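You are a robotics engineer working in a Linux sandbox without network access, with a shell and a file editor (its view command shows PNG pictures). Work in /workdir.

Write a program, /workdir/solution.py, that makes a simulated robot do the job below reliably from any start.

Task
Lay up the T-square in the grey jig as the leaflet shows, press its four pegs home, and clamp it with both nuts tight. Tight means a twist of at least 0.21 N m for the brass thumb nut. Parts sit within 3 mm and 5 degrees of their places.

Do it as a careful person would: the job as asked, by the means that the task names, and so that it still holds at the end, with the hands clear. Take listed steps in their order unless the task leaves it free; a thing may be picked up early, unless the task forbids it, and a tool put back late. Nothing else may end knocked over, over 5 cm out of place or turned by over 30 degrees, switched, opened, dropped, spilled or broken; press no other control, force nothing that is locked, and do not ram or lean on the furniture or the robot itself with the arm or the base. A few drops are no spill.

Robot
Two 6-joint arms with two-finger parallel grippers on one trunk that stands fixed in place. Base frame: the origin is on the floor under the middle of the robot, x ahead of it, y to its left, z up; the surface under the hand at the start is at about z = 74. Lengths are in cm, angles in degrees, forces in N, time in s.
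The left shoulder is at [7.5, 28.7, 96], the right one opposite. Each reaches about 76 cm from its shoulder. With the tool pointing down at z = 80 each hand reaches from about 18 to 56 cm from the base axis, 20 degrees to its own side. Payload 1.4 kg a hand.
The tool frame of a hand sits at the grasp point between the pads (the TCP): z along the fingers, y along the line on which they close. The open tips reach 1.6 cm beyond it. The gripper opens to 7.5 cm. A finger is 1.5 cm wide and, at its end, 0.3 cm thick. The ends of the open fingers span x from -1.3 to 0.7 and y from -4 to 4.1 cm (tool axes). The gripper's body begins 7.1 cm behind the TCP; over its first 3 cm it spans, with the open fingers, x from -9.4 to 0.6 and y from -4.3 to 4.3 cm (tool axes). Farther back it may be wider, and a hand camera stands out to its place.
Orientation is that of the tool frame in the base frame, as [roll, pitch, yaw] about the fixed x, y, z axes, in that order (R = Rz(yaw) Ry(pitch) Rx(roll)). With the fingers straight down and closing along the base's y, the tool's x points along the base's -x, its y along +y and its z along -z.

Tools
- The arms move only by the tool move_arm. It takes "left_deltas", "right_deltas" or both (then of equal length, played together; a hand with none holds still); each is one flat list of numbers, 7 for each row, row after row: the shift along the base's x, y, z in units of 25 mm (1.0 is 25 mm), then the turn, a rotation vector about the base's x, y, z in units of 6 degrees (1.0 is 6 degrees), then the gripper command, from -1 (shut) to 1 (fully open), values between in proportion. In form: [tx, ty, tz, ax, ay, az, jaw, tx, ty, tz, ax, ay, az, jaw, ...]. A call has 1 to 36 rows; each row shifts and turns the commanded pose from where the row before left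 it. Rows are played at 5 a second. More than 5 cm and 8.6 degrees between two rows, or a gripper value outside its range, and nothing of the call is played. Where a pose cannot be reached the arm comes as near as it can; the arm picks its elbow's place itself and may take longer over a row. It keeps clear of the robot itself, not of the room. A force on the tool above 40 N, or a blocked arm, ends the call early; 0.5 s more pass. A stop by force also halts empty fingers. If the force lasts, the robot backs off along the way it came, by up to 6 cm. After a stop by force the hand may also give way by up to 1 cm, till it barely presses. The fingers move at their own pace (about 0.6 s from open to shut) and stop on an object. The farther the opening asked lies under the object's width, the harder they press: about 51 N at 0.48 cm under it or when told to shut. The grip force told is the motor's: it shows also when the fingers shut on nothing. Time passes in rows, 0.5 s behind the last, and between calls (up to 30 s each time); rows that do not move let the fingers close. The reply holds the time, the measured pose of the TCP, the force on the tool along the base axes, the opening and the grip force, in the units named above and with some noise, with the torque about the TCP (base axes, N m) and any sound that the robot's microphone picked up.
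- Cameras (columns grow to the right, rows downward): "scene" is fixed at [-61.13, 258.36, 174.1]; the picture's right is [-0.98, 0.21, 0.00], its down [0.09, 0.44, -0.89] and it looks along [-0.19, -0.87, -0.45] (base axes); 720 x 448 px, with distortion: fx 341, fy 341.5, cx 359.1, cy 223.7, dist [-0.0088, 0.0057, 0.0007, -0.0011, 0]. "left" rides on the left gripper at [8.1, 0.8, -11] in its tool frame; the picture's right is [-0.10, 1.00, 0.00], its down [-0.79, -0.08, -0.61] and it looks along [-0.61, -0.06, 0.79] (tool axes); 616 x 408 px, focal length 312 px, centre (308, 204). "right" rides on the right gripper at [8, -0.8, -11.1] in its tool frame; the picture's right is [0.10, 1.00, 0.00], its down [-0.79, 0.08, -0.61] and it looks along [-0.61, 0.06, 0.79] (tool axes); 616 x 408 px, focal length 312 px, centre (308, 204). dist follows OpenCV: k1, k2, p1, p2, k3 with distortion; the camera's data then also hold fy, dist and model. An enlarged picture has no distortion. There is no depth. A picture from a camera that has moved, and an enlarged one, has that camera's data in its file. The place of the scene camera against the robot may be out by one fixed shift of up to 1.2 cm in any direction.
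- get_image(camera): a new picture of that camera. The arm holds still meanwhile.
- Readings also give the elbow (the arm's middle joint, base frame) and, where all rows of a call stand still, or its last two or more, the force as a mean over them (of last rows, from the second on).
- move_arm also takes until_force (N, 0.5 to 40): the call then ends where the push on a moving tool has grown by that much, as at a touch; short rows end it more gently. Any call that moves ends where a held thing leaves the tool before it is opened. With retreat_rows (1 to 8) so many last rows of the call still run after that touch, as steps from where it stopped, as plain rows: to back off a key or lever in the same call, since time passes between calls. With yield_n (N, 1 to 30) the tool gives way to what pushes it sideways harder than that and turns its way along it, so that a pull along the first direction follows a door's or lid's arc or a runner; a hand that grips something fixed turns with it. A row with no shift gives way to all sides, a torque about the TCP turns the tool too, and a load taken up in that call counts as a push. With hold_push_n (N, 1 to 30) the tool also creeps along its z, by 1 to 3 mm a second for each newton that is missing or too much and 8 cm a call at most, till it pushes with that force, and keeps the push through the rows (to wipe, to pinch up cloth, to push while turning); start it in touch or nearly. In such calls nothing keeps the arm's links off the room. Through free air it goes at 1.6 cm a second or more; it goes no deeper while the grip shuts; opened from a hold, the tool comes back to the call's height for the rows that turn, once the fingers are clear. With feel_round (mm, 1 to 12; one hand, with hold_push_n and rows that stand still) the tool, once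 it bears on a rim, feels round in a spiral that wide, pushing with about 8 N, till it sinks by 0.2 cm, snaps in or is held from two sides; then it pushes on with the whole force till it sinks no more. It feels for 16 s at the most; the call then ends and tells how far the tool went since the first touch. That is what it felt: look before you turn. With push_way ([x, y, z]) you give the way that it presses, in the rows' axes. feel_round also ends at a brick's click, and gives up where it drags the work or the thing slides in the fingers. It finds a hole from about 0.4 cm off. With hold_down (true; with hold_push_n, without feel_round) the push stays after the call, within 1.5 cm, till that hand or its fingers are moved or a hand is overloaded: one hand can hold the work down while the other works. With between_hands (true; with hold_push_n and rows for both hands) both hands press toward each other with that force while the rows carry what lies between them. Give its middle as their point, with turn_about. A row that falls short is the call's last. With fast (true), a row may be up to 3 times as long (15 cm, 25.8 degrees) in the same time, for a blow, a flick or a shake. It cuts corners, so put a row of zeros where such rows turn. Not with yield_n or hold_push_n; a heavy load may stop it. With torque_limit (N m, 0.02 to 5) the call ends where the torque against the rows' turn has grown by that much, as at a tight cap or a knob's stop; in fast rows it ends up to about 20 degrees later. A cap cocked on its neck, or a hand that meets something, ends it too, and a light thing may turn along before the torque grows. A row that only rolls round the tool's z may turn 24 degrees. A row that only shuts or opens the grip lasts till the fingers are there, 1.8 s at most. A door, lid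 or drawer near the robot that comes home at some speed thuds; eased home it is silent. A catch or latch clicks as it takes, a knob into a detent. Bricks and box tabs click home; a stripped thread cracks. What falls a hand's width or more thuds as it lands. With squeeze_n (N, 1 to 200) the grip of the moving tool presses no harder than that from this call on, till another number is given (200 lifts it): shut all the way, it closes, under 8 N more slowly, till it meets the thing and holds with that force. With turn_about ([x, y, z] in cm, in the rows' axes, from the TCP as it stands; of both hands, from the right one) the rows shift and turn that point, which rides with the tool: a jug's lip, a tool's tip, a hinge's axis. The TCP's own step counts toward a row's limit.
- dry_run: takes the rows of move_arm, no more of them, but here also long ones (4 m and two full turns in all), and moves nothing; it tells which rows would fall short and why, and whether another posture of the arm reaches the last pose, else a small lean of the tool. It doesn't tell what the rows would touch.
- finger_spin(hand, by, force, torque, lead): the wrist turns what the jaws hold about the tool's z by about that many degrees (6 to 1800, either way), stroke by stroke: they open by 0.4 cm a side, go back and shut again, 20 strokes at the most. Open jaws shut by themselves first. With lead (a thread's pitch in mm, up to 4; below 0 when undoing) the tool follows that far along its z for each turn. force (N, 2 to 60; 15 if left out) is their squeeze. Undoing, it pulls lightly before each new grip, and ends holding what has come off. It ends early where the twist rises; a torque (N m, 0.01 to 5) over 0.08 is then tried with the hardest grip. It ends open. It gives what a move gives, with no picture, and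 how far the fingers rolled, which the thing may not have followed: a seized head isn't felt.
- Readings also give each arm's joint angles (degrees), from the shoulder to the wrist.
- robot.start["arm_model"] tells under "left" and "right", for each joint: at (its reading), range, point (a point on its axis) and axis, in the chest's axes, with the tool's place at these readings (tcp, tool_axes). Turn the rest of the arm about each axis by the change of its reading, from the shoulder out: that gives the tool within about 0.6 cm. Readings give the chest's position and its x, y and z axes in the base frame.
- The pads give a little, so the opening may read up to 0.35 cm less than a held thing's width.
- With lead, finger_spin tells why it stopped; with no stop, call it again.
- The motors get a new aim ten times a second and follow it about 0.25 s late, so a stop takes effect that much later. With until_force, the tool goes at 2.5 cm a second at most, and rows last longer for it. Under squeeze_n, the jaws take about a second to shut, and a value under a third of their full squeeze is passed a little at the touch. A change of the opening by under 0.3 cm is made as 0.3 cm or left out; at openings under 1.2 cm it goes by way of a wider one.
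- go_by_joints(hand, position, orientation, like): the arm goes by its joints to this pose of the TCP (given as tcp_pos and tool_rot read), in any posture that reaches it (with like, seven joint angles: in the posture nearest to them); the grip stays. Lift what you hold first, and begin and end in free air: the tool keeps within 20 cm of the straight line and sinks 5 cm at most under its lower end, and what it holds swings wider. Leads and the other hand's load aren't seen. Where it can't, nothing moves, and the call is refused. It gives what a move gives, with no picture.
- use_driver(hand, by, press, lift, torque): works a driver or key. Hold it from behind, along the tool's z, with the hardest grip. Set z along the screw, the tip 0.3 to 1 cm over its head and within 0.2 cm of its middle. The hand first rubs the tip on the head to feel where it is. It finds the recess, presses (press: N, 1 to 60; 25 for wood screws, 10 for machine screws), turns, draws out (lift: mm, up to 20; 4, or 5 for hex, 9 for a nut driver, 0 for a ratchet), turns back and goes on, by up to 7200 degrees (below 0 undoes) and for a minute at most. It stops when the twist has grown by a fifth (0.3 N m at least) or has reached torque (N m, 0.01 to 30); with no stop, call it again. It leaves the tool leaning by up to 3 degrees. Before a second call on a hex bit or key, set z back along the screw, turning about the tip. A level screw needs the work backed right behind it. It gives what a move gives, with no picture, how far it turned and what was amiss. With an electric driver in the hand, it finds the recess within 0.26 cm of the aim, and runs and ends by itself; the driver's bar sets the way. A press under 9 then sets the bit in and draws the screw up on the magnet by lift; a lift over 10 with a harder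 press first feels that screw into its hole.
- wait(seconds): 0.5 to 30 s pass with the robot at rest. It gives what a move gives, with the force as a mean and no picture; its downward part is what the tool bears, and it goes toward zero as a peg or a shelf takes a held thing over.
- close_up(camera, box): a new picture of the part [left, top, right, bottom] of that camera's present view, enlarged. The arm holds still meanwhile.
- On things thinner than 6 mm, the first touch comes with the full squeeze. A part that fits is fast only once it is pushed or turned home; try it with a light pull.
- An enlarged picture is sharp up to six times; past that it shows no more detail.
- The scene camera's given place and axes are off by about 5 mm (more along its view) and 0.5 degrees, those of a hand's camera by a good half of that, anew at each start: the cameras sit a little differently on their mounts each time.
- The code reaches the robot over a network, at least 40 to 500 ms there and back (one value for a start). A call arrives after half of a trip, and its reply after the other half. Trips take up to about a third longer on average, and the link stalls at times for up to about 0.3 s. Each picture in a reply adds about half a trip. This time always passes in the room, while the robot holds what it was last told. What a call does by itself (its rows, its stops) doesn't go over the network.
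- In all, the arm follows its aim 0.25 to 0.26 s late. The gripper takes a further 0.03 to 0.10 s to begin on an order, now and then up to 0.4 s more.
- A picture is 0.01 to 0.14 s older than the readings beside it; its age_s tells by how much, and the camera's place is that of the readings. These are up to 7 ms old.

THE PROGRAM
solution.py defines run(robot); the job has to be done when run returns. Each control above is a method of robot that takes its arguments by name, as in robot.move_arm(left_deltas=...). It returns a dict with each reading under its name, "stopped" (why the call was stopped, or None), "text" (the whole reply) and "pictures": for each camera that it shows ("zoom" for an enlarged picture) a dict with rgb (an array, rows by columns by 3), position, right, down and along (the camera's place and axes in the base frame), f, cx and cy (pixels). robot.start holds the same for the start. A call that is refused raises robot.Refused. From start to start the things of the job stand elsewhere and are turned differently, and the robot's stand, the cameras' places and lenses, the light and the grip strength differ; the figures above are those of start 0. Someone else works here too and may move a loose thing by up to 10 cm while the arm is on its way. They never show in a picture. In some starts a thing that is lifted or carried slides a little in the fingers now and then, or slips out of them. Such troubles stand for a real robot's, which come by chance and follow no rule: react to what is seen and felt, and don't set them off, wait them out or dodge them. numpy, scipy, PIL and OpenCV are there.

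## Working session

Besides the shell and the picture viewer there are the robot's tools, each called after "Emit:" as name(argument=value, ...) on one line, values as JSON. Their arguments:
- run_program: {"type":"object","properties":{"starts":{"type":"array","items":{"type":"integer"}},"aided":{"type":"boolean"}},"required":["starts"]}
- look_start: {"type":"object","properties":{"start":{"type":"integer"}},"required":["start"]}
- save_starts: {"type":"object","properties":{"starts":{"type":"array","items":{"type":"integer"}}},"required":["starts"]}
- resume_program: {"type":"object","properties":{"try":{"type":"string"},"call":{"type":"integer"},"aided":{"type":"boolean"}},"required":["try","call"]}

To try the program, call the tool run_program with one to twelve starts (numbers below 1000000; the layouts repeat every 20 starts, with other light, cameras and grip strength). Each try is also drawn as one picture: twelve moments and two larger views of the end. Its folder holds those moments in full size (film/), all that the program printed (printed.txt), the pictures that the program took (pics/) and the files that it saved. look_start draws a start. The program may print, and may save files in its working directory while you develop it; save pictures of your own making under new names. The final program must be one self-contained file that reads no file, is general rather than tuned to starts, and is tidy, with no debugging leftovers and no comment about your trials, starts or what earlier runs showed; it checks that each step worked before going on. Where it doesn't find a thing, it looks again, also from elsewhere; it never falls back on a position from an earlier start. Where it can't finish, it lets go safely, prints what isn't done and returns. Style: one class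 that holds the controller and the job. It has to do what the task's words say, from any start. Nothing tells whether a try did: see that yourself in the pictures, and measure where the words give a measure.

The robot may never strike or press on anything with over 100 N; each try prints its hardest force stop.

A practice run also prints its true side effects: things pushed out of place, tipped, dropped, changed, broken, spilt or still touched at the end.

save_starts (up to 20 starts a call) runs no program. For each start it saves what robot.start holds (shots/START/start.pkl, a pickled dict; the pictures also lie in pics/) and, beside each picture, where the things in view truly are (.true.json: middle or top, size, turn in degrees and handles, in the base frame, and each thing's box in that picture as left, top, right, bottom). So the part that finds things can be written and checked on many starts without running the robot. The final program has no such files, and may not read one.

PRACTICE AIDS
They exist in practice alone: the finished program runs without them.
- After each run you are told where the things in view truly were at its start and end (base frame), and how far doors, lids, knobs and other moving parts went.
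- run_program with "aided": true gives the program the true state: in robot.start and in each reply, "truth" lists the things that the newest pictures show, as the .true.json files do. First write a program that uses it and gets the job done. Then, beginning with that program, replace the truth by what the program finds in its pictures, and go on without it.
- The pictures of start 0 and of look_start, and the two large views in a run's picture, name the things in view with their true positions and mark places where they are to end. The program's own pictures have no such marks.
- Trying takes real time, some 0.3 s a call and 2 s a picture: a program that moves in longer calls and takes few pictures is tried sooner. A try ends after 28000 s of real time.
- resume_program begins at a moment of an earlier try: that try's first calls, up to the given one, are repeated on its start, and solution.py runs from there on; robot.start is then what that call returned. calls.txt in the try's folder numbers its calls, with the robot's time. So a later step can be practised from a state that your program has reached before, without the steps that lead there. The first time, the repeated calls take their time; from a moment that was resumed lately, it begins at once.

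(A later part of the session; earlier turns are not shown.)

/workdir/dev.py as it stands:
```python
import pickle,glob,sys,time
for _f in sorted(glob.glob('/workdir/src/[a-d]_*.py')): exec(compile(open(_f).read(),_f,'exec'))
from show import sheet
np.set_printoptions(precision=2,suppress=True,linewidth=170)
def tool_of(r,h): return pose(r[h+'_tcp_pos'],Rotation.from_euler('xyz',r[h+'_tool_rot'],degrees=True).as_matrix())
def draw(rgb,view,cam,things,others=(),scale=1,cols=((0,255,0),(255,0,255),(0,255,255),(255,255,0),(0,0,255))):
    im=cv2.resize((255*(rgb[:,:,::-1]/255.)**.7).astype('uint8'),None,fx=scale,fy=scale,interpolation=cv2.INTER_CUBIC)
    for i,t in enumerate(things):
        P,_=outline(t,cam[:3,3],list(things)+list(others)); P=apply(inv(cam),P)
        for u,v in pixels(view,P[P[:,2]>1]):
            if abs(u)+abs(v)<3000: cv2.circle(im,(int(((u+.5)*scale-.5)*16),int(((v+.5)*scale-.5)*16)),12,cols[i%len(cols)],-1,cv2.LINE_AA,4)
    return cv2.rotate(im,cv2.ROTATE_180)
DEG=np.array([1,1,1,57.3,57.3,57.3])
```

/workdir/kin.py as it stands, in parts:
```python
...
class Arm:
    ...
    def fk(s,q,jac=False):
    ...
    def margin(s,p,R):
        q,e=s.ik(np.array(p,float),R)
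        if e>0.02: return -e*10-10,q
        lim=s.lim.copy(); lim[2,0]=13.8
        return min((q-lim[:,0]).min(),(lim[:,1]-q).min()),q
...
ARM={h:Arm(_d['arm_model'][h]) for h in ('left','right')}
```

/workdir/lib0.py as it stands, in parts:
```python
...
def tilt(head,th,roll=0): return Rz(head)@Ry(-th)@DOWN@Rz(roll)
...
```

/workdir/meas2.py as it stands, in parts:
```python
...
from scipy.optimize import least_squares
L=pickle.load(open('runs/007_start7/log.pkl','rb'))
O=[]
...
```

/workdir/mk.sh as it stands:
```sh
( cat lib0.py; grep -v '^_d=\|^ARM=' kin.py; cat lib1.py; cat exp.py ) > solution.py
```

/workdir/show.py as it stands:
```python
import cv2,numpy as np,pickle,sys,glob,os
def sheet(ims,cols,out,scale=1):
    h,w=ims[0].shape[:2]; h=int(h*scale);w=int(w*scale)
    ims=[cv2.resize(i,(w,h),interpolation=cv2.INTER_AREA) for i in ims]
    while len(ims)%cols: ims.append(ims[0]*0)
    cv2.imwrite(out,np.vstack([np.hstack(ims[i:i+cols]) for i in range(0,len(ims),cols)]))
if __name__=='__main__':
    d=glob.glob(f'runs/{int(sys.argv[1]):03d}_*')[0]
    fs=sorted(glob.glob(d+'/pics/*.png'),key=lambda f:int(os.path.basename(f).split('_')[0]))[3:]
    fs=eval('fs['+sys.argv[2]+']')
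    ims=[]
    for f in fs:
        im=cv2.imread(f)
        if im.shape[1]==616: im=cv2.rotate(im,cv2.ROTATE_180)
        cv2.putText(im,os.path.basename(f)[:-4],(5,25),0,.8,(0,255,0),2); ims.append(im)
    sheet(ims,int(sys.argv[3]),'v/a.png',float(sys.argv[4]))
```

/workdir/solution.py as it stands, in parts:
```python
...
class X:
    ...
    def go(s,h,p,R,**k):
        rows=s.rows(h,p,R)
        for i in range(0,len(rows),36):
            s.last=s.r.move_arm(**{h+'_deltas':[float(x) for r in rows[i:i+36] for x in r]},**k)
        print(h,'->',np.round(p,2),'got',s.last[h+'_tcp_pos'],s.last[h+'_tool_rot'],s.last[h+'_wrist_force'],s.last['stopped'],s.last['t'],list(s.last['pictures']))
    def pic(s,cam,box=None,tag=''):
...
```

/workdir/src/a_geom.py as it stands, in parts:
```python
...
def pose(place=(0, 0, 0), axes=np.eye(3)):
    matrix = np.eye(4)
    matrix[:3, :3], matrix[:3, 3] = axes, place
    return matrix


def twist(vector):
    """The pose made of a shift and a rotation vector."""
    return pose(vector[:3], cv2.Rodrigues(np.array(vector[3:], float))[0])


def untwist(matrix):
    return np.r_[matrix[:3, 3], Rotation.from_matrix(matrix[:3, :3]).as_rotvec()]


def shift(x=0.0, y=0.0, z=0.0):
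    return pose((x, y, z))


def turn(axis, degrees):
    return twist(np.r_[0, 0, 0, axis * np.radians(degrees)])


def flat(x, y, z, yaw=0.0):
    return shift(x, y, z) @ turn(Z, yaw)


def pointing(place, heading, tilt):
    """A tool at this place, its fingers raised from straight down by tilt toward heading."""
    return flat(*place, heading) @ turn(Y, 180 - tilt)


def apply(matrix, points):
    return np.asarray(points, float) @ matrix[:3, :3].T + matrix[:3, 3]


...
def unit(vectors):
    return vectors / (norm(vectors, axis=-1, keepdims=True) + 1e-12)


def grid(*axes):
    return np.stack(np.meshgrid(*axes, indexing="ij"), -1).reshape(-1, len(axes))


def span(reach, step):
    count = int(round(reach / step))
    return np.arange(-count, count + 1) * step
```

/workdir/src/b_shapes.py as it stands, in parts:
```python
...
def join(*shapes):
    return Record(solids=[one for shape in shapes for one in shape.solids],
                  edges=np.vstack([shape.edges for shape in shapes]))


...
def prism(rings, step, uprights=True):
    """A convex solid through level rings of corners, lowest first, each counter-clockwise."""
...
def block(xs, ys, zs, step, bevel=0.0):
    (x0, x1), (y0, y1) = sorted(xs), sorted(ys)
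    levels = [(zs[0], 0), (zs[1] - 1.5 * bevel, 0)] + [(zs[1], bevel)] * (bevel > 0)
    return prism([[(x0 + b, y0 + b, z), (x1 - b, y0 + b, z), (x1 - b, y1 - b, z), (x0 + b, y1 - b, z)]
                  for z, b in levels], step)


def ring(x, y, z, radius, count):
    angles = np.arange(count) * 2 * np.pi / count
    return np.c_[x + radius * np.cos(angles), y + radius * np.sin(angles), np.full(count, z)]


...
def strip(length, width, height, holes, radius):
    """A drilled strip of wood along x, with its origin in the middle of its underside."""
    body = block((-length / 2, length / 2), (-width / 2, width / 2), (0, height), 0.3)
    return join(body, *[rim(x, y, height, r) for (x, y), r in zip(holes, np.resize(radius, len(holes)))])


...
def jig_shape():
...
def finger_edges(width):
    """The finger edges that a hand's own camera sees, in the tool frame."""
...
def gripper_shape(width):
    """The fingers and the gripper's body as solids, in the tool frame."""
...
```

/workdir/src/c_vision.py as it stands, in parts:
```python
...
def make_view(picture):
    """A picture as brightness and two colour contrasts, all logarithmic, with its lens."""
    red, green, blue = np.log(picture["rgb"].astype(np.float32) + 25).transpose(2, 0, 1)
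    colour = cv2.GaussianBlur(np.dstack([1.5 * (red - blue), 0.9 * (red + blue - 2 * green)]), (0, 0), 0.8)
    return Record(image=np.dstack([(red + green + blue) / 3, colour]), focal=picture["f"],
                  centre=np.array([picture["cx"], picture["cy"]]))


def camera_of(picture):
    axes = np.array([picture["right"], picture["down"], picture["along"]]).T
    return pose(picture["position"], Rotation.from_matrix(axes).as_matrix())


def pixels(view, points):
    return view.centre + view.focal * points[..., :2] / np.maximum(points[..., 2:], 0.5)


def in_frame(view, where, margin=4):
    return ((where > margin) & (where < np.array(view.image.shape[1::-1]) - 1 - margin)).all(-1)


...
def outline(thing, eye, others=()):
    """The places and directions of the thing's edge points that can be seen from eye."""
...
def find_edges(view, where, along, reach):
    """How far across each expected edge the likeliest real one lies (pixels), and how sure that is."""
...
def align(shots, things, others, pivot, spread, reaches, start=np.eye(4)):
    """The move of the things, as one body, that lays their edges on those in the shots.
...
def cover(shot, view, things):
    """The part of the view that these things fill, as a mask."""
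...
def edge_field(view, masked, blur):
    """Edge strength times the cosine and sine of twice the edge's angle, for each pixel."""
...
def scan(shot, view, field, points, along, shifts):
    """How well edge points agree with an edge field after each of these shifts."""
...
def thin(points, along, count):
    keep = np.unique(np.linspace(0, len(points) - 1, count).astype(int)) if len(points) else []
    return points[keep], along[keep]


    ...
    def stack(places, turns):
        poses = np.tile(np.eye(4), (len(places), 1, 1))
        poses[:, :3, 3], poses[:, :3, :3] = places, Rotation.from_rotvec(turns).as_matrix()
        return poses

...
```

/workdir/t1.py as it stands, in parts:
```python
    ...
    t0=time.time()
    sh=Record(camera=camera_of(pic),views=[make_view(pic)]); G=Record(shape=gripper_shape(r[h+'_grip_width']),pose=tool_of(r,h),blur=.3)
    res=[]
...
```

```bash
cd /workdir; cat > t2.py <<'EOF'
from dev import *
from kin import Arm
from scipy.optimize import least_squares
D=pickle.load(open('cal.pkl','rb'))
def torques(A,q):
    p,R,J,P=A.fk(q,True); ax=J[3:].T
    ms=[(1.3,(P[1]+P[2])/2,1),(1.0,(P[2]+P[3])/2,2),(.45,(P[3]+P[4])/2,3),(.4,P[5],4),(.8,p+R@[-3.5,0,-10],5)]
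    return np.array([sum(ax[j]@np.cross((c-P[j])/100,[0,0,-9.8*m]) for m,c,k in ms if k>=j) for j in range(6)])
for st in (3,4,7):
  for h in ('left','right'):
    A=Arm(pickle.load(open(f'shots/{st}/start.pkl','rb'))['arm_model'][h])
    d=[x for x in D if x[0].endswith(str(st)) and x[2]==h and x[3]>.6 and norm(x[4][:3,3]-x[5][:3,3])<2.9 and np.sqrt(np.diag(x[7])[:3].sum())<.25]
    items=[]
    for run,tag,_,sc,cam,cr,r,cov,T in d:
        q=np.array(r[h+'_joint angles'])[A.keep]; p,R=A.fk(q); items.append((q,inv(pose(p,R))@cr,cam,cov,torques(A,q)))
    W=flat(54.3,-6.5,74.9)
    def res(x,mode,raw=False):
        o=[]
        for q,M,cam,cov,tau in items:
            dq=x[:6].copy()
            if mode>=1: dq+=x[12:18]*tau
            if mode>=2: dq+=x[18:24]*np.tanh(tau/.03)
            c=pose(*A.fk(q+dq))@M@twist(x[6:12]/DEG)
            if raw: o.append(untwist(inv(c)@cam)*DEG); continue
            e=untwist(inv(W)@c@inv(cam)@W); o+=list(np.linalg.solve(np.linalg.cholesky(cov+np.diag([.03,.03,.03,.001,.001,.001])**2),e))
        if raw: return np.array(o)
        return np.r_[o,x[:6]/3,x[6:9]/.3,x[9:12]/.4,x[12:18]/[.01,.2,.3,1,1,1],x[18:]/.5]
    print(st,h,len(items),'tau range',np.min([i[4] for i in items],0),np.max([i[4] for i in items],0))
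    for mode in (0,1,2):
        s=least_squares(res,np.zeros(24),args=(mode,),loss='soft_l1',f_scale=2)
        print('  ',mode,round(s.cost),'res',np.median(np.abs(res(s.x,mode,True)),0)*1.5,'x',*[s.x[6*i:6*i+6] for i in range(2+mode)])
EOF
python3 t2.py | sed 's/  */ /g'
```

```text
3 left 9 tau range [ 0. 10.38 5.37 0.18 -0.13 -0. ] [ 0. 12.06 6.07 0.87 0.13 0. ]
 0 85 res [0.15 0.1 0.16 0.22 0.23 0.11] x [ 0.68 -1.29 2.2 -2.62 1.32 1.88] [-0.13 0.03 -1.03 0.28 0.14 0.14]
 1 70 res [0.15 0.1 0.09 0.24 0.14 0.15] x [ 0.73 -3.91 3.92 -2.37 1.3 1.91] [-0.13 -0.28 -0.71 0.38 0.23 0.2 ] [-0. 0.19 -0.35 0.91 -0.16 0.01]
 2 66 res [0.14 0.12 0.07 0.27 0.16 0.19] x [ 0.69 -3.75 3.85 -1.96 1.28 1.89] [-0.15 -0.38 -0.59 0.13 0.24 0.22] [-0. 0.18 -0.4 1.18 -1.22 0.02] [-0. -0.09 0.09 -0.05 0.26 0.16]
3 right 10 tau range [ 0. 9.66 5.35 0.04 -0.14 -0. ] [ 0. 12.03 6.16 0.98 0.14 0. ]
 0 110 res [0.25 0.19 0.11 0.42 0.31 0.18] x [ 0.29 -0.02 0.69 -0.73 0.51 -0.57] [ 0.01 0.12 -0.64 -0.15 -0.12 -0.12]
 1 96 res [0.26 0.24 0.09 0.4 0.24 0.2 ] x [ 0.34 -1.21 0.85 -0.54 0.62 -0.53] [-0.01 -0.2 -0.33 -0.11 -0.08 -0.07] [ 0. 0.06 -0.06 0.68 0.07 -0.02]
 2 91 res [0.25 0.23 0.08 0.37 0.25 0.19] x [ 0.34 -1.37 0.58 -1.23 0.61 -0.53] [ 0.01 -0.23 -0.29 -0.16 -0.1 -0.1 ] [ 0. 0.08 -0.03 0.55 -0.81 -0.03] [-0. -0.04 0.02 0.93 0.14 -0.23]
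4 left 9 tau range [ 0. 10.36 5.35 0.18 -0.12 -0. ] [ 0. 12.11 6.06 0.87 0.13 0. ]
 0 73 res [0.12 0.06 0.12 0.17 0.27 0.07] x [ 0.52 -1.52 2.79 -3.18 0.45 0.37] [-0.06 0.21 -0.29 0.04 0.23 0.19]
 1 62 res [0.17 0.06 0.07 0.15 0.2 0.09] x [ 0.53 -3.7 4.15 -3.02 0.41 0.38] [-0.07 -0.01 -0.05 0.14 0.3 0.26] [ 0. 0.15 -0.26 0.65 0.08 0.02]
 2 59 res [0.16 0.06 0.06 0.12 0.29 0.09] x [ 0.51 -3.55 3.92 -2.65 0.4 0.38] [-0.08 -0.08 0.05 -0.05 0.32 0.28] [-0. 0.15 -0.28 0.8 -0.69 0.02] [-0. -0.09 0.09 -0.07 0.2 0.17]
4 right 10 tau range [ 0. 9.66 5.35 0.04 -0.14 -0. ] [ 0. 12.04 6.16 0.99 0.14 0. ]
 0 125 res [0.15 0.1 0.09 0.24 0.18 0.13] x [-1.57 1.24 -0.88 1.87 -2.22 1.62] [ 0.08 0.58 -0.47 0.15 0.33 0.27]
 1 118 res [0.2 0.13 0.08 0.14 0.17 0.13] x [-1.58 1.07 -1.17 2.2 -2.23 1.59] [ 0.07 0.37 -0.22 -0.02 0.31 0.27] [ 0. -0.01 0.01 0.57 1.78 -0.01]
 2 110 res [0.2 0.14 0.08 0.15 0.11 0.19] x [-1.61 0.82 -1.43 2.15 -2.22 1.58] [ 0.1 0.3 -0.12 -0.21 0.31 0.24] [-0. 0.01 0.02 0.56 0.52 -0.02] [-0. 0.02 -0.04 0.43 0.27 -0.13]
7 left 11 tau range [ 0. 8.73 5.25 0.07 -0.2 -0. ] [ 0. 12.86 6.19 0.89 0.2 0. ]
 0 247 res [0.37 0.42 0.16 0.39 0.41 0.68] x [ 2.05 -2.46 1.98 -2.98 4.13 7.24] [ 0.17 -0.82 0.57 -0.92 0.1 -0.12]
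 1 185 res [0.29 0.22 0.1 0.13 0.32 0.42] x [ 1.71 -7.38 5.19 -3.96 3.5 6.94] [-0.14 -1.26 1.15 -0.42 0.56 0.34] [ 0. 0.26 -0.29 1.01 1.29 0.01]
 2 171 res [0.31 0.24 0.09 0.2 0.41 0.56] x [ 1.8 -7.01 4.96 -3.69 3.51 7. ] [-0.07 -1.16 1.09 -0.58 0.59 0.29] [-0. 0.26 -0.28 0.91 4.14 0.01] [ 0. -0.13 0.11 -0.22 -0.38 0.08]
7 right 9 tau range [ 0. 9.36 5.36 0.15 -0.07 -0. ] [ 0. 11.96 6.13 1.09 0.24 0. ]
 0 106 res [0.07 0.13 0.09 0.43 0.23 0.31] x [-0.42 1.66 -1.3 0.95 -0.4 -1. ] [-0.02 0.56 -0.75 0.36 0.11 0.1 ]
 1 96 res [0.1 0.11 0.13 0.38 0.31 0.28] x [-0.37 1.76 -3.64 1.32 -0.41 -0.99] [-0.05 0.37 -0.47 0.17 0.07 0.09] [ 0. -0.05 0.45 0.06 2.09 -0. ]
 2 90 res [0.1 0.11 0.15 0.29 0.48 0.22] x [-0.39 1.79 -3.59 1.41 -0.4 -1.01] [-0.01 0.29 -0.43 0.18 0.09 0.1 ] [-0. -0.06 0.42 0.15 0.42 -0. ] [ 0. 0.05 -0.09 0.04 0.28 -0. ]
```

```bash
cd /workdir; cat > t3.py <<'EOF'
from dev import *
from scipy.optimize import minimize
L=pickle.load(open('runs/007_start7/log.pkl','rb'))
def shot_of(tag,idx=None):
    ls=[l for i,l in enumerate(L) if l[0]==tag and (idx is None or i in idx)]; h=ls[0][1]; r=ls[0][5]
    sh=Record(camera=camera_of(ls[0][3]),views=[make_view(l[3]) for l in ls]); G=Record(shape=gripper_shape(r[h+'_grip_width']),pose=tool_of(r,h),blur=.3)
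    return sh,G,ls
def find(sh,G,thing,corr):
    thing.pose=sh.camera@twist(-np.array(corr)/DEG)@inv(sh.camera)@thing.pose
    v=sh.views[0]; f=edge_field(v,cover(sh,v,[G]),1.5); best=[]
    S=grid(span(1.5,.1),span(1.5,.1),[0])@thing.pose[:3,:3].T
    for a in span(4,2):
        t=Record(shape=thing.shape,pose=thing.pose@turn(Z,a)); P,A=thin(*outline(t,sh.camera[:3,3],[G]),100)
        s=scan(sh,v,f,P,A,S); best.append((s.max(),shift(*S[s.argmax()])@t.pose))
    thing.pose=max(best,key=lambda b:b[0])[1]
    D,sc,cov=align([Record(camera=sh.camera,views=sh.views[:1])],[thing],[G],thing.pose,(.3,.3,.5,1.5,1.5,3),(3,3,2,2,1.5,1.5)); thing.pose=D@thing.pose
    D,sc,cov=align([sh],[thing],[G],thing.pose,(.3,.3,.5,1.5,1.5,3),(3,2,2,1.5,1.5,1,1)); thing.pose=D@thing.pose
    return sc
def hole(sh,thing,x,y,z,r):
    # fit circle in the plane of the top face
    for v in sh.views[::-1]:
        C=inv(sh.camera)@thing.pose
        if in_frame(v,pixels(v,apply(C,ring(x,y,z,r,12))),8).all(): break
    p=np.array([x,y,r])
    for reach in (6,4,3,2,1.5):
        f=lambda p:pixels(v,apply(C,ring(p[0],p[1],z,p[2],40))); uv=f(p); t=unit(np.roll(uv,-1,0)-np.roll(uv,1,0)); n=t[:,::-1]*(-1,1)
        d,w=find_edges(v,uv,t,reach*v.focal/1200); J=np.stack([((f(p+1e-4*e)-uv)*n).sum(1)/1e-4 for e in np.eye(3)],1)
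        p=p+np.linalg.solve(J.T@(J*w[:,None])+1e-3*np.eye(3),J.T@(w*d))
    return np.round(p,3),round(v.focal)
cl=(-1.86,-1.03,.55,-5.7,5.2,-3.1); cr=(-.3,.3,-.4,1.3,.4,0); ims=[]
B=[(b,0) for b in BORES]
for name,tag,idx,corr,T,dims,holes,r in (
  ('bar','d',(10,11,12,13),cl,flat(57.5,16.2,75.8),(22.4,3,1.2),[(-9.8,0)]+B+[(9.8,0)],[.5,.55,.55,.55,.55,.5]),
  ('dark','e',(15,16,18),(-1.64,-.92,.61,-4.8,6,-2.1),flat(54.5,24,75.8),(15.2,3.8,.95),B,.42),
  ('red','e',(15,17),(-1.64,-.92,.61,-4.8,6,-2.1),flat(54.5,32,75.8),(15.2,3.8,.6),B,.42),
  ('fill','l',(22,25),cr,flat(67.5,-29,75.8),(5.7,3.8,.5),[(0,0)],.42),
  ('fill','m',(26,28),cr,flat(67.5,-37,75.8),(5.7,3.8,.5),[(0,0)],.42),
  ('stem','s',(37,38,39,40),cr,flat(70.9,-6.5,75.8,90),(28,3.8,.5),[(12.1,.95),(12.1,-.95)],.42)):
    sh,G,ls=shot_of(tag,idx); th=Record(shape=strip(*dims,holes,r),pose=T); print(name,find(sh,G,th,corr))
    for (x,y),rr in zip(holes,np.resize(r,len(holes))): print('   ',*hole(sh,th,x,y,dims[2],rr))
    ims.append(draw(ls[1][3]['rgb'],sh.views[1],sh.camera,[th],[G]))
sheet(ims,3,'v/a.png',1)
EOF
python3 t3.py
```

```text
bar 0.8131745262770468
    [-9.79 -0.03  0.43] 312
    [-4.74 -0.    0.56] 1202
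    [-1.03  0.    0.56] 1458
    [1.07 0.   0.55] 1458
    [4.77 0.   0.55] 1458
    [9.8  0.   0.46] 1722
dark 0.8079415901547833
    [-4.75 -0.    0.42] 1191
    [-1.04 -0.    0.41] 1191
    [ 1.06 -0.    0.42] 1384
    [ 4.76 -0.    0.41] 1384
red 0.8039870459722535
    [-4.79  0.06  0.47] 1169
    [-1.09 -0.01  0.41] 1169
    [ 0.99 -0.01  0.41] 1169
    [ 4.61 -0.05  0.34] 312
fill 0.8982278851757545
    [-0.01 -0.    0.41] 1527
fill 0.5855259498490188
    [-0.02 -0.03  0.41] 1004
stem 0.8358993361552897
    [12.06  1.03  0.41] 1202
    [11.99 -1.08  0.41] 1202
```

View /workdir/v/a.png

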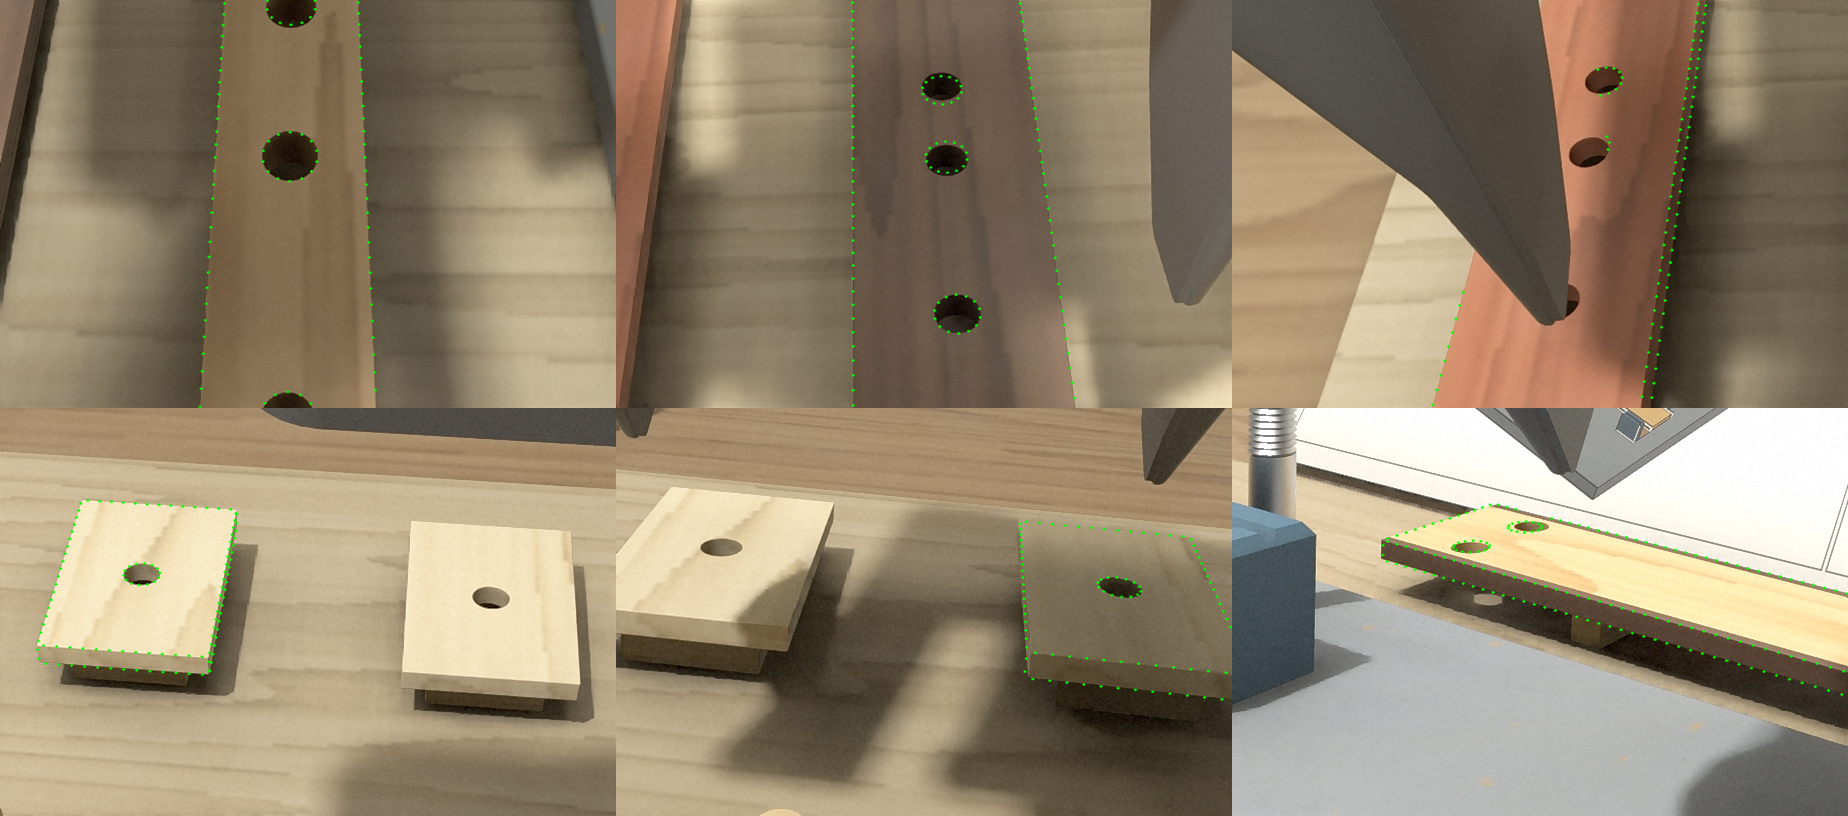

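```bash
cd /workdir; cat > t4.py <<'EOF'
exec(open('t3.py').read().split("cl=(")[0])
cr=(-.69,.48,-.25,1.7,1.72,.5)
def peg(r=.4,rt=.28,c=.15,h=2.9):
    return join(rod(0,0,(c,h-c),r,.12),prism([ring(0,0,h-c,r,14),ring(0,0,h,rt,14)],.13,False))
def sock(w=.9,h=1.,r=.45): return join(block((-w,w),(-w,w),(0,h),.15),rim(0,0,h,r))
def nut(r=1.5,h=1.5,rh=.42): return join(prism([ring(0,0,z,r,12) for z in (0,h)],.25),rim(0,0,h,rh))
def tune(sh,G,Ts,make,p,zfree=False):
    p=np.array(p,float)
    def score(p):
        tot=0
        for T in Ts:
            t=Record(shape=make(*p),pose=T)
            D,sc,_=align([sh],[t],[G],T,(.2,.2,.05,.3,.3,10),(2,1.5,1)); t.pose=D@T
            tot+=align([sh],[t],[G],T,(.001,)*6,(.6,))[1]
        return tot/len(Ts)
    for step in (.06,.03,.015,.007):
        for i in range(len(p)):
            c=[p+step*k*np.eye(len(p))[i] for k in (-2,-1,0,1,2)]; s=[score(a) for a in c]; p=c[int(np.argmax(s))]
    print(p.round(3).tolist(),max(s)); return p
ims=[]
sh,G,ls=shot_of('l',(22,24)); ths=[]
for y in (-27.5,-32):
    th=Record(shape=join(sock(),peg()),pose=flat(58,y,74.9)); print(find(sh,G,th,cr)); ths.append(th)
p=tune(sh,G,[t.pose for t in ths],lambda w,h,r,pr,rt,c,ph:join(sock(w,h,r),peg(pr,rt,c,ph)),[.9,1,.45,.4,.28,.15,2.9])
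for t in ths:
    t.shape=join(sock(*p[:3]),peg(*p[3:])); t.pose=align([sh],[t],[G],t.pose,(.2,.2,.05,.3,.3,10),(2,1.5,1))[0]@t.pose
ims.append(draw(ls[1][3]['rgb'],sh.views[1],sh.camera,ths,[G],2)[100:600,200:1000])
sh,G,ls=shot_of('l',(22,23)); ths=[]
for y in (-29,-37):
    th=Record(shape=nut(),pose=flat(49.5,y,74.9)); print(find(sh,G,th,cr)); ths.append(th)
p=tune(sh,G,[t.pose for t in ths],nut,[1.5,1.5,.42])
ims.append(draw(ls[1][3]['rgb'],sh.views[1],sh.camera,ths,[G],2)[150:650,100:900])
sheet(ims,2,'v/a.png',1)
EOF
python3 t4.py
```

```text
0.6660153893480121
0.6731337550431171
[0.937, 0.977, 0.434, 0.377, 0.279, 0.24, 2.84] 0.7297771022651536
0.6567567953996866
0.6050834102641124
[1.515, 1.366, 0.428] 0.570147132046621
```

View /workdir/v/a.png

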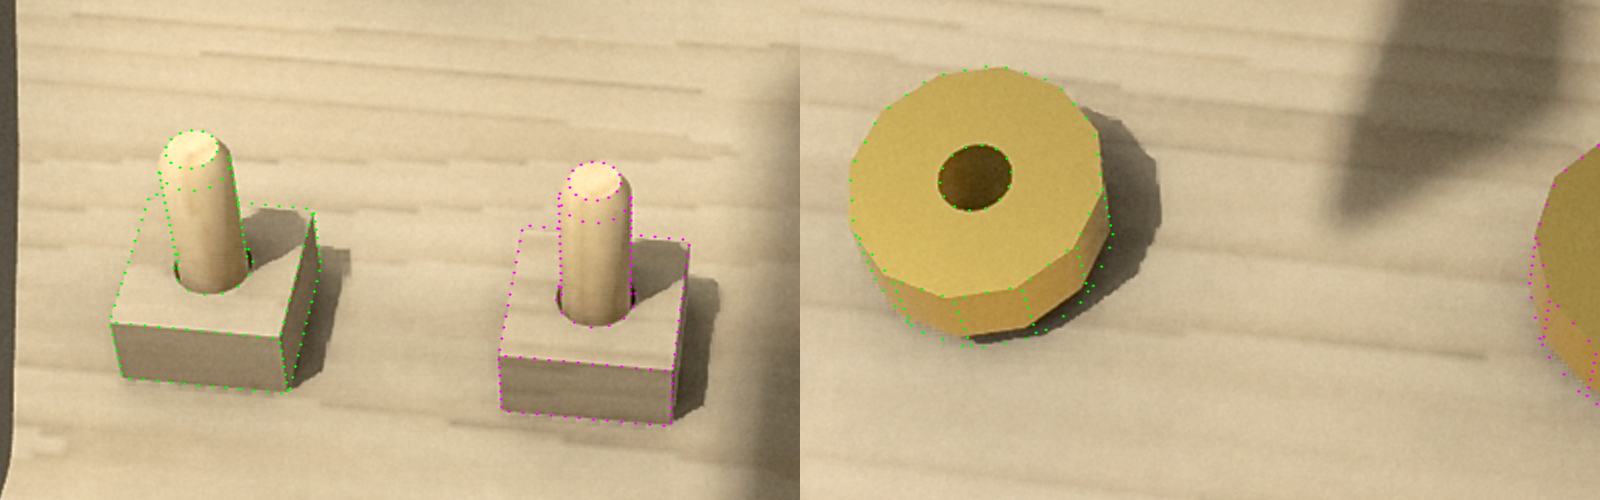

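```bash
cd /workdir
python3 -c "
from kin import *; from lib0 import *
def rng(h,p,th):
    ok=[]
    for hd in range(-180,181,5):
        m,q=ARM[h].margin(p,tilt(hd,th))
        if m>3 and q[2]>24: ok.append(hd)
    return (ok[0],ok[-1],len(ok)*5) if ok else None
for h,p in (('left',(57.3,5,82.5)),('right',(57.3,5,82.5)),('left',(37.7,5,82.5)),('right',(37.7,5,82.5)),('right',(52.25,5,83)),('right',(52.25,5,80)),('right',(67.5,-29,77.5)),('right',(58,-36,78)),('left',(44.5,5,81))):
    print(h,p,[(th,rng(h,p,th)) for th in (0,10,20,25,30,35,40,45)])
"
```

```text
left (57.3, 5, 82.5) [(0, None), (10, None), (20, None), (25, (-65, 10, 80)), (30, (-80, 25, 110)), (35, (-85, 35, 125)), (40, (-90, 35, 130)), (45, (-90, 40, 135))]
right (57.3, 5, 82.5) [(0, None), (10, None), (20, None), (25, None), (30, None), (35, (15, 55, 45)), (40, (0, 70, 75)), (45, (-10, 80, 95))]
left (37.7, 5, 82.5) [(0, (-155, 80, 240)), (10, (-150, 75, 230)), (20, (-145, 70, 220)), (25, (-145, 70, 220)), (30, (-140, 65, 210)), (35, (-140, 60, 205)), (40, (-135, 60, 200)), (45, (-130, 55, 190))]
right (37.7, 5, 82.5) [(0, (-70, 165, 240)), (10, (-65, 160, 230)), (20, (-60, 155, 220)), (25, (-60, 155, 220)), (30, (-55, 150, 210)), (35, (-55, 150, 210)), (40, (-50, 145, 200)), (45, (-45, 140, 190))]
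right (52.25, 5, 83) [(0, None), (10, None), (20, None), (25, (15, 55, 45)), (30, (-5, 80, 90)), (35, (-15, 90, 110)), (40, (-20, 95, 120)), (45, (-25, 100, 130))]
right (52.25, 5, 80) [(0, None), (10, None), (20, None), (25, (5, 70, 70)), (30, (-10, 85, 100)), (35, (-20, 95, 120)), (40, (-25, 100, 130)), (45, (-25, 100, 130))]
right (67.5, -29, 77.5) [(0, None), (10, None), (20, None), (25, None), (30, None), (35, (-30, 35, 70)), (40, (-45, 45, 95)), (45, (-50, 50, 105))]
right (58, -36, 78) [(0, (-125, 110, 75)), (10, (-120, 105, 230)), (20, (-100, 90, 195)), (25, (-100, 85, 190)), (30, (-95, 80, 180)), (35, (-95, 80, 180)), (40, (-90, 80, 175)), (45, (-90, 75, 170))]
left (44.5, 5, 81) [(0, (-150, 85, 240)), (10, (-145, 80, 230)), (20, (-140, 75, 220)), (25, (-140, 75, 220)), (30, (-135, 70, 210)), (35, (-135, 70, 210)), (40, (-130, 65, 200)), (45, (-130, 60, 195))]
```

```bash
cd /workdir
cat > src/d_arm.py <<'EOF'

# ---------------------------------------------------------------- arms

BAND = np.array([0.4, 1.5, 1.3, 1.0, 0.7, 0.63])            # lag at which friction lets a joint go
SCATTER = np.array([0.09, 0.16, 0.27, 0.2, 0.13, 0.11])     # how unevenly a joint comes to rest
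STIFFNESS = np.array([80, 80, 80, 11, 11, 11]) * np.pi / 180    # N m per degree of lag
ELBOW_STRAIGHT = 18
SHOULDER = 1


def make_arm(model, chest):
    """The chain of one arm's six moving joints."""
    joints = [i for i, (low, high) in enumerate(model["range"]) if high > low]
    limits = np.array(model["range"], float)[joints]
    limits[2, 0] = ELBOW_STRAIGHT
    axes = Rotation.from_matrix(np.array(model["tool_axes"]).T).as_matrix()
    return Record(joints=joints, limits=limits, zero=np.array(model["at"])[joints],
                  points=np.array(model["point"])[joints] + chest, axes=unit(np.array(model["axis"])[joints]),
                  tool=pose(np.add(model["tcp"], chest), axes))


def forward(arm, angles):
    """The tool's pose, and its shift and turn per radian of each joint."""
    chain, points, axes = np.eye(4), [], []
    for point, axis, angle in zip(arm.points, arm.axes, np.radians(angles - arm.zero)):
        points.append(chain[:3, :3] @ point + chain[:3, 3])
        axes.append(chain[:3, :3] @ axis)
        spin = cv2.Rodrigues(axis * angle)[0]
        chain = chain @ pose(point - spin @ point, spin)
    tool = chain @ arm.tool
    return tool, np.vstack([np.cross(axes, tool[:3, 3] - points).T, np.transpose(axes)])


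def inverse(arm, goal, angles=None):
    """Joint angles for a tool pose, and the room (degrees) left to the nearest joint limit."""
    if angles is None:
        dx, dy = goal[:2, 3] - arm.points[0, :2]
        angles = np.array([np.degrees(np.arctan2(dy, dx)) * arm.axes[0, 2], 50, 60, 60, 90, 0])
    weight = np.array([1, 1, 1, 10, 10, 10])
    for _ in range(30):
        tool, rates = forward(arm, angles)
        error, rates = gap(goal, tool) * weight, rates * weight[:, None]
        if norm(error) < 0.002:
            break
        step = np.degrees(np.linalg.solve(rates.T @ rates + 0.3 * np.eye(6), rates.T @ error))
        angles = angles + step * min(1, 20 / np.abs(step).max())
        angles[2] = max(angles[2], ELBOW_STRAIGHT - 3)
    room = np.minimum(angles - arm.limits[:, 0], arm.limits[:, 1] - angles).min()
    return angles, room if norm(error) < 0.02 else min(room, 0) - norm(error)


def between(start, goal, step=2.0, angle=6.0):
    """Evenly spaced poses along the straight way to goal, the start left out."""
    way = gap(goal, start)
    count = int(max(1, np.ceil(norm(way[:3]) / step), np.ceil(np.degrees(norm(way[3:])) / angle)))
    return [pose(start[:3, 3] + t * way[:3], twist(t * way)[:3, :3] @ start[:3, :3])
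            for t in np.arange(1, count + 1) / count]

EOF
cat > src/e_ctrl.py <<'EOF'

class Trouble(Exception):
    """A step did not work."""


class TSquareJob:
    """The controller for the two soft arms, and the job that they do."""

    def __init__(self, robot):
        self.robot, self.reply = robot, robot.start
        self.hands = [Record(side=side, arm=make_arm(robot.start["arm_model"][side], robot.start["chest position"]),
                             lag=np.array([-BAND, BAND]), jaw=1.0, held=None, offsets=np.zeros(6), sag=0.0,
                             base=np.eye(4), mount=None, aside=sign) for side, sign in (("left", 1), ("right", -1))]
        self.read(robot.start)
        for hand in self.hands:
            hand.aim, hand.sent = hand.angles.copy(), hand.reading
        self.jig = Record(name="jig", shape=jig_shape(), pose=None)
        self.floor = TABLE + BOARD
        self.parts, self.fixtures = [], []

    # ------------------------------------------------------------ the controller

    def read(self, reply):
        """Takes over the readings; the finely read tool pose sharpens the joint angles."""
        self.reply = reply
        for hand in self.hands:
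            axes = Rotation.from_euler("xyz", reply[hand.side + "_tool_rot"], degrees=True).as_matrix()
            hand.reading = pose(reply[hand.side + "_tcp_pos"], axes)
            angles = np.array(reply[hand.side + "_joint angles"])[hand.arm.joints]
            tool, rates = forward(hand.arm, angles)
            weight = np.array([80, 80, 80, 1400, 1400, 1400])
            rates = np.vstack([rates * weight[:, None], 1600 * np.eye(6)])
            error = np.r_[gap(hand.reading, tool) * weight, np.zeros(6)]
            hand.angles = angles + np.degrees(np.linalg.lstsq(rates, error, rcond=None)[0])
            hand.width = reply[hand.side + "_grip_width"]
            hand.force, hand.torque = np.array(reply[hand.side + "_wrist_force"]), np.array(reply[hand.side + "_torque"])

    def tool(self, hand, angles=None):
        """Where the tool truly is at these motor angles."""
        return hand.base @ forward(hand.arm, (hand.angles if angles is None else angles) + hand.offsets)[0]

    def solve(self, hand, goal, near=None):
        angles, room = inverse(hand.arm, inv(hand.base) @ goal, None if near is None else near + hand.offsets)
        angles = angles - hand.offsets
        return angles, min(room, (angles - hand.arm.limits[:, 0]).min(), (hand.arm.limits[:, 1] - angles).min())

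    def play(self, *plans, hold=1):
        """Sends each hand, given as (hand, aims), through its aims for the joints, one for each row."""
        sheets = {}
        for hand, aims in plans:
            rows = []
            for aim in aims:
                hand.aim = np.clip(aim, *(hand.arm.limits.T + [[0.5], [-0.5]]))
                for goal in between(hand.sent, forward(hand.arm, hand.aim)[0], 4.8, 8.4):
                    way, hand.sent = gap(goal, hand.sent), goal
                    rows.append([*way[:3] / 2.5, *np.degrees(way[3:]) / 6, hand.jaw])
            sheets[hand.side] = rows, [0] * 6 + [hand.jaw]
        count = max(len(rows) for rows, _ in sheets.values()) + hold
        for first in range(0, count, 36):
            self.read(self.robot.move_arm(**{
                side + "_deltas": np.ravel((rows + [still] * count)[:count][first:first + 36]).tolist()
                for side, (rows, still) in sheets.items()}))
            if self.reply["stopped"] or any("reach" in key for key in self.reply):
                self.recover([hand for hand, _ in plans])

    def recover(self, hands):
        raise Trouble(f"the move was stopped: {self.reply['text']}")

    def lead(self, hand, path, force=None):
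        """Aims that draw the joints along a path against their friction, and that push with force."""
        steps = np.clip(np.diff([hand.angles, *path], axis=0) / 0.08, -1, 1)
        aims = path + hand.lag.mean(0) + steps * (hand.lag[1] - hand.lag[0]) / 2
        if force is not None:
            aims += [forward(hand.arm, angles)[1][:3].T @ force / 100 / STIFFNESS for angles in path]
        return list(aims)

    def trace(self, hand, goals, step=2.0, angle=6.0):
        """The joint angles along straight ways through these tool poses."""
        path, here = [hand.angles], self.tool(hand)
        for goal in goals:
            for point in between(here, goal, step, angle):
                angles, room = self.solve(hand, point, path[-1])
                if room < -4:
                    raise Trouble(f"the {hand.side} hand cannot get to {point[:3, 3].round(1)}")
                path.append(angles)
            here = goal
        return np.array(path[1:])

    def travel(self, hand, *goals, step=2.0):
        """Moves through free air, to within a few millimetres."""
        path = self.trace(hand, goals, step)
        self.play((hand, self.lead(hand, path)), hold=2)

    def relax(self, *hands):
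        self.play(*[(hand, [hand.angles + hand.lag.mean(0)]) for hand in hands], hold=0)

    def settle(self, hand, goal, weights, within, spare=()):
        """Brings the tool to a pose as finely as friction allows.

        weights turns the tool's error into lengths that matter; joints in spare are left as they
        are, since a later move takes up their share. A joint stops unevenly but then stays put,
        so each try backs off and runs up only those joints that promise the best result.
        """
        want = self.solve(hand, goal, hand.angles)[0]
        rates = weights @ forward(hand.arm, want + hand.offsets)[1] * np.pi / 180
        run_up = np.sign(-rates[2] - 1e-9 * np.ones(6)) * np.array([0, 1, 1, 0, 0, 0]) + np.array([1, 0, 0, -1, 1, 1])
        for j in spare:
            rates = rates - np.outer(rates[:, j], rates[:, j] @ rates) / (rates[:, j] @ rates[:, j])
        for attempt in range(10):
            error = rates @ (want - hand.angles)
            if norm(error) < within * (1 + 0.08 * attempt):
                return
            choices = []
            for used in itertools.product((0, 1), repeat=6):
                used = np.array(used)
                if used.any() and not used[list(spare)].any():
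                    some = rates * used
                    step = np.linalg.solve(some.T @ some + 1e-4 * np.eye(6), some.T @ error)
                    scatter = (some * SCATTER) ** 2
                    choices.append((norm(error - some @ step) ** 2 + 0.25 * scatter.sum(), used, step))
            _, used, step = min(choices, key=lambda choice: choice[0])
            way = np.where(np.abs(step) > 1.0, np.sign(step), run_up)
            ahead, behind = np.where(way > 0, hand.lag[::-1], hand.lag)
            target, rest = hand.angles + step, hand.angles + step + hand.lag.mean(0)
            back = np.where(used & (np.abs(step) <= 1.0), target - way * RUN_UP + behind, rest - step)
            forth = np.where(used, target + ahead, rest)
            still = np.where(used, 0, hand.aim - rest) * (np.abs(hand.aim - rest) < 0.3 * BAND)
            self.play((hand, [aim + still for aim in (back, back, forth, forth, forth, rest)]), hold=0)
            hand.lag[(way > 0).astype(int), np.arange(6)] += used * 0.4 * np.clip(target - hand.angles, -0.6, 0.6)

    def set_jaw(self, hand, width):
        hand.jaw = float(np.clip(width / 3.75 - 1, -1, 1))
        self.play((hand, []), hold=4)

    # ------------------------------------------------------------ looking

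    def gripper(self, hand):
        return Record(shape=gripper_shape(max(hand.width, 0.02)), pose=self.tool(hand), blur=0.2)

    def look(self, hand, *details):
        """A shot from the hand's camera, with an enlarged view of each set of points in details."""
        picture = self.robot.get_image(camera=hand.side)["pictures"][hand.side]
        shot = Record(camera=self.tool(hand) @ hand.mount, views=[make_view(picture)], hand=hand,
                      angles=hand.angles.copy(), gripper=self.gripper(hand))
        for points in details:
            self.enlarge(shot, points)
        return shot

    def enlarge(self, shot, points):
        whole = shot.views[0]
        frame = np.array(whole.image.shape[1::-1])
        where = np.clip(pixels(whole, apply(inv(shot.camera), points)), 0, frame)
        size = frame * np.clip(((np.ptp(where, axis=0) + 16) / frame).max(), 1 / 5, 1 / 1.6)
        corner = np.clip((where.min(0) + where.max(0) - size) / 2, 0, frame - size)
        box = np.r_[corner, corner + size].round().astype(int).tolist()
        shot.views.append(make_view(self.robot.close_up(camera=shot.hand.side, box=box)["pictures"]["zoom"]))

    def find_mount(self, hand):
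        """Measures how the camera sits on the hand, from the fingers in its picture."""
        picture = self.robot.start["pictures"][hand.side]
        hand.mount = inv(hand.reading) @ camera_of(picture)
        shot = Record(camera=self.tool(hand) @ hand.mount, views=[make_view(picture)], hand=hand)
        fingers = Record(shape=finger_edges(hand.width), pose=self.tool(hand))
        tips = [apply(fingers.pose, grid((-3, 1), a * hand.width / 2 + span(0.8, 0.8), (-1.5, 1.8))) for a in (1, -1)]
        for points in tips:
            self.enlarge(shot, points)
        whole = Record(camera=shot.camera, views=shot.views[:1])
        field = edge_field(whole.views[0], np.zeros(whole.views[0].image.shape[:2], bool), 1.5)
        shifts = grid(span(0.8, 0.05), span(0.8, 0.05), [0]) @ shot.camera[:3, :3].T
        move = shift(*shifts[scan(whole, whole.views[0], field, *outline(fingers, shot.camera[:3, 3]), shifts).argmax()])
        for looks, reaches in ((whole, (4, 3, 3, 2, 2, 1.5)), (shot, (2, 1.5, 1.5, 1, 1))):
            move, met, _ = align([looks], [fingers], [], shot.camera, (0.25, 0.25, 0.25, 0.35, 0.35, 0.35), reaches, move)
        if met > 0.4:
            hand.mount = inv(fingers.pose) @ inv(move) @ shot.camera

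EOF
cat > exp.py <<'EOF'
TABLE,BOARD=74.0,0.9
RUN_UP=np.array([.5,.6,.7,.7,.7,.7])
import pickle
def run(robot):
    s=TSquareJob(robot); log=[]; L,R=s.hands
    for n in ('get_image','close_up'):
        def w(f=getattr(robot,n),**k):
            r=f(**k); pics.append(list(r['pictures'].values())[0]); return r
        setattr(s.robot if 0 else (P:=globals().setdefault('P',Record(start=robot.start,move_arm=robot.move_arm))),n,w)
    s.robot=P; pics=[]
    def look(h,tag,*d):
        pics.clear(); sh=s.look(h,*d); log.append(Record(tag=tag,side=h.side,pics=list(pics),angles=h.angles.copy(),aim=h.aim.copy(),width=h.width,mount=h.mount)); return sh
    for h in s.hands: s.find_mount(h)
    for h in s.hands:
        a=h.aside; home=s.tool(h)
        views=[(42,14*a,97,0,0),(50,24*a,95,0,14),(44,14*a,90,-55*a,8),(54,8*a,88,-10*a,32),(42,2*a,88,15*a,8)]
        for i,v in enumerate(views):
            s.travel(h,pointing(np.array(v[:3])+[0,-6,0],*v[3:])); look(h,f'view{i}')
        if EXTRA:
            g=pointing((48,2 if a>0 else -4,86),0 if a>0 else 15,22 if a>0 else 30); s.travel(h,g); q=h.angles.copy(); rng=np.random.default_rng(1)
            for i in range(14):
                sg=rng.choice([-1,1],6); path=np.array([q-sg*.6,q-sg*1.2,q-sg*1.2,q-sg*.6,q]); s.play((h,s.lead(h,path)),hold=2); s.relax(h); look(h,('lash',sg))
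            W=np.diag([1,1,1,3,3,7.])
            for i in range(8):
                goal=shift(*rng.uniform(-.4,.4,3))@g; t=s.reply['t']; s.settle(h,goal,W,.05,[1] if i%2 else []); print(h.side,i,(gap(goal,s.tool(h))*[1,1,1,57,57,57]).round(2),round(s.reply['t']-t,1))
            print(h.lag.round(2))
            # stiffness: press on the plate
            s.set_jaw(h,0); g=pointing((48,-1 if a>0 else -9,80),0,15); s.travel(h,shift(z=6)@g,g); s.travel(h,shift(z=-1.8)@g,step=.3); q=h.angles.copy()
            for F in (0,3,6,10,15,20,25,15,5,0):
                s.play((h,[q+h.lag.mean(0)+forward(h.arm,q)[1][:3].T@[0,0,-F]/100/STIFFNESS]),hold=4); print(F,h.force,h.torque,(h.angles-q).round(2),(h.aim-h.angles).round(2),s.tool(h)[:3,3].round(2))
            s.travel(h,shift(z=6)@g); s.set_jaw(h,7.5)
            if a<0:
                s.travel(h,pointing((52,-33,88),0,30),pointing((58,-33,81.5),0,55)); look(h,'stem')
                s.travel(h,pointing((44,-33,85),0,50),pointing((44,-33,79),0,50)); look(h,'nut',grid((48,51),(-30.5,-27.5),(75,76.5))); s.travel(h,pointing((44,-33,88),0,30))
        s.travel(h,pointing((36,30*a,97),0,0))
    if EXTRA:
        h=R; s.set_jaw(h,0); g=pointing((48,-9,81),0,15); s.travel(h,shift(z=8)@g,g)
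        def probe(tag):
            r=robot.move_arm(right_deltas=[0,0,.4,0,0,0,-1]*3+[0,0,0,0,0,0,-1]*3); s.read(r); p=[]
            for d in (1,-1,-1,1):
                s.read(robot.move_arm(right_deltas=[d*.4,d*.4,d*.2,0,0,0,-1]*2+[0,0,0,0,0,0,-1]*3)); p.append(h.reading[:3,3])
            print(tag,'cmd before probe ~',((p[1]+p[3])/2-[0,0,3]).round(2))
        print('sent',h.sent[:3,3].round(2),'read',h.reading[:3,3].round(2))
        r=robot.move_arm(right_deltas=[0,0,-.2,0,0,0,-1]*20,until_force=10); s.read(r); print(r['text'][:150],r['stopped'],{k:v for k,v in r.items() if not k.startswith(('left','right','chest','text','pic'))},h.reading[:3,3].round(2)); probe('after stop')
        r=robot.go_by_joints(hand='right',position=[46,-9,88],orientation=list(map(float,r['right_tool_rot']))); s.read(r); print(r['t'],h.reading[:3,3].round(2)); probe('after gbj 46,-9,88')
    pickle.dump((log,robot.start['arm_model']),open('log.pkl','wb'))
EXTRA=True
EOF
echo 'cat src/[a-e]_*.py exp.py > solution.py' > mk.sh; sh mk.sh; python3 -c "
from dev import *
d=pickle.load(open('shots/0/start.pkl','rb')); print(d['chest position'])
for h,a in (('left',1),('right',-1)):
    A=make_arm(d['arm_model'][h],d['chest position'])
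    print([round(inverse(A,pointing(np.array(v[:3])+[0,-6,0],*v[3:]))[1]) for v in [(42,14*a,97,0,0),(50,24*a,95,0,14),(44,14*a,90,-55*a,8),(54,8*a,88,-10*a,32),(42,2*a,88,15*a,8),(36,30*a+6,97,0,0),(58,-27,81.5,0,55),(44,-27,79,0,50)]])
"
```

```text
[0.01, -0.01, 95.99]
[-6, 18, 22, 42, 8, 13, -47, -36]
[5, 22, 28, 59, 28, 13, 61, 28]
```

```bash
cd /workdir; sed -i 's/views=\[(42,14\*a,97,0,0)/views=[(43,16*a,95,0,7)/' exp.py; sh mk.sh
```

```text
(no output)
```

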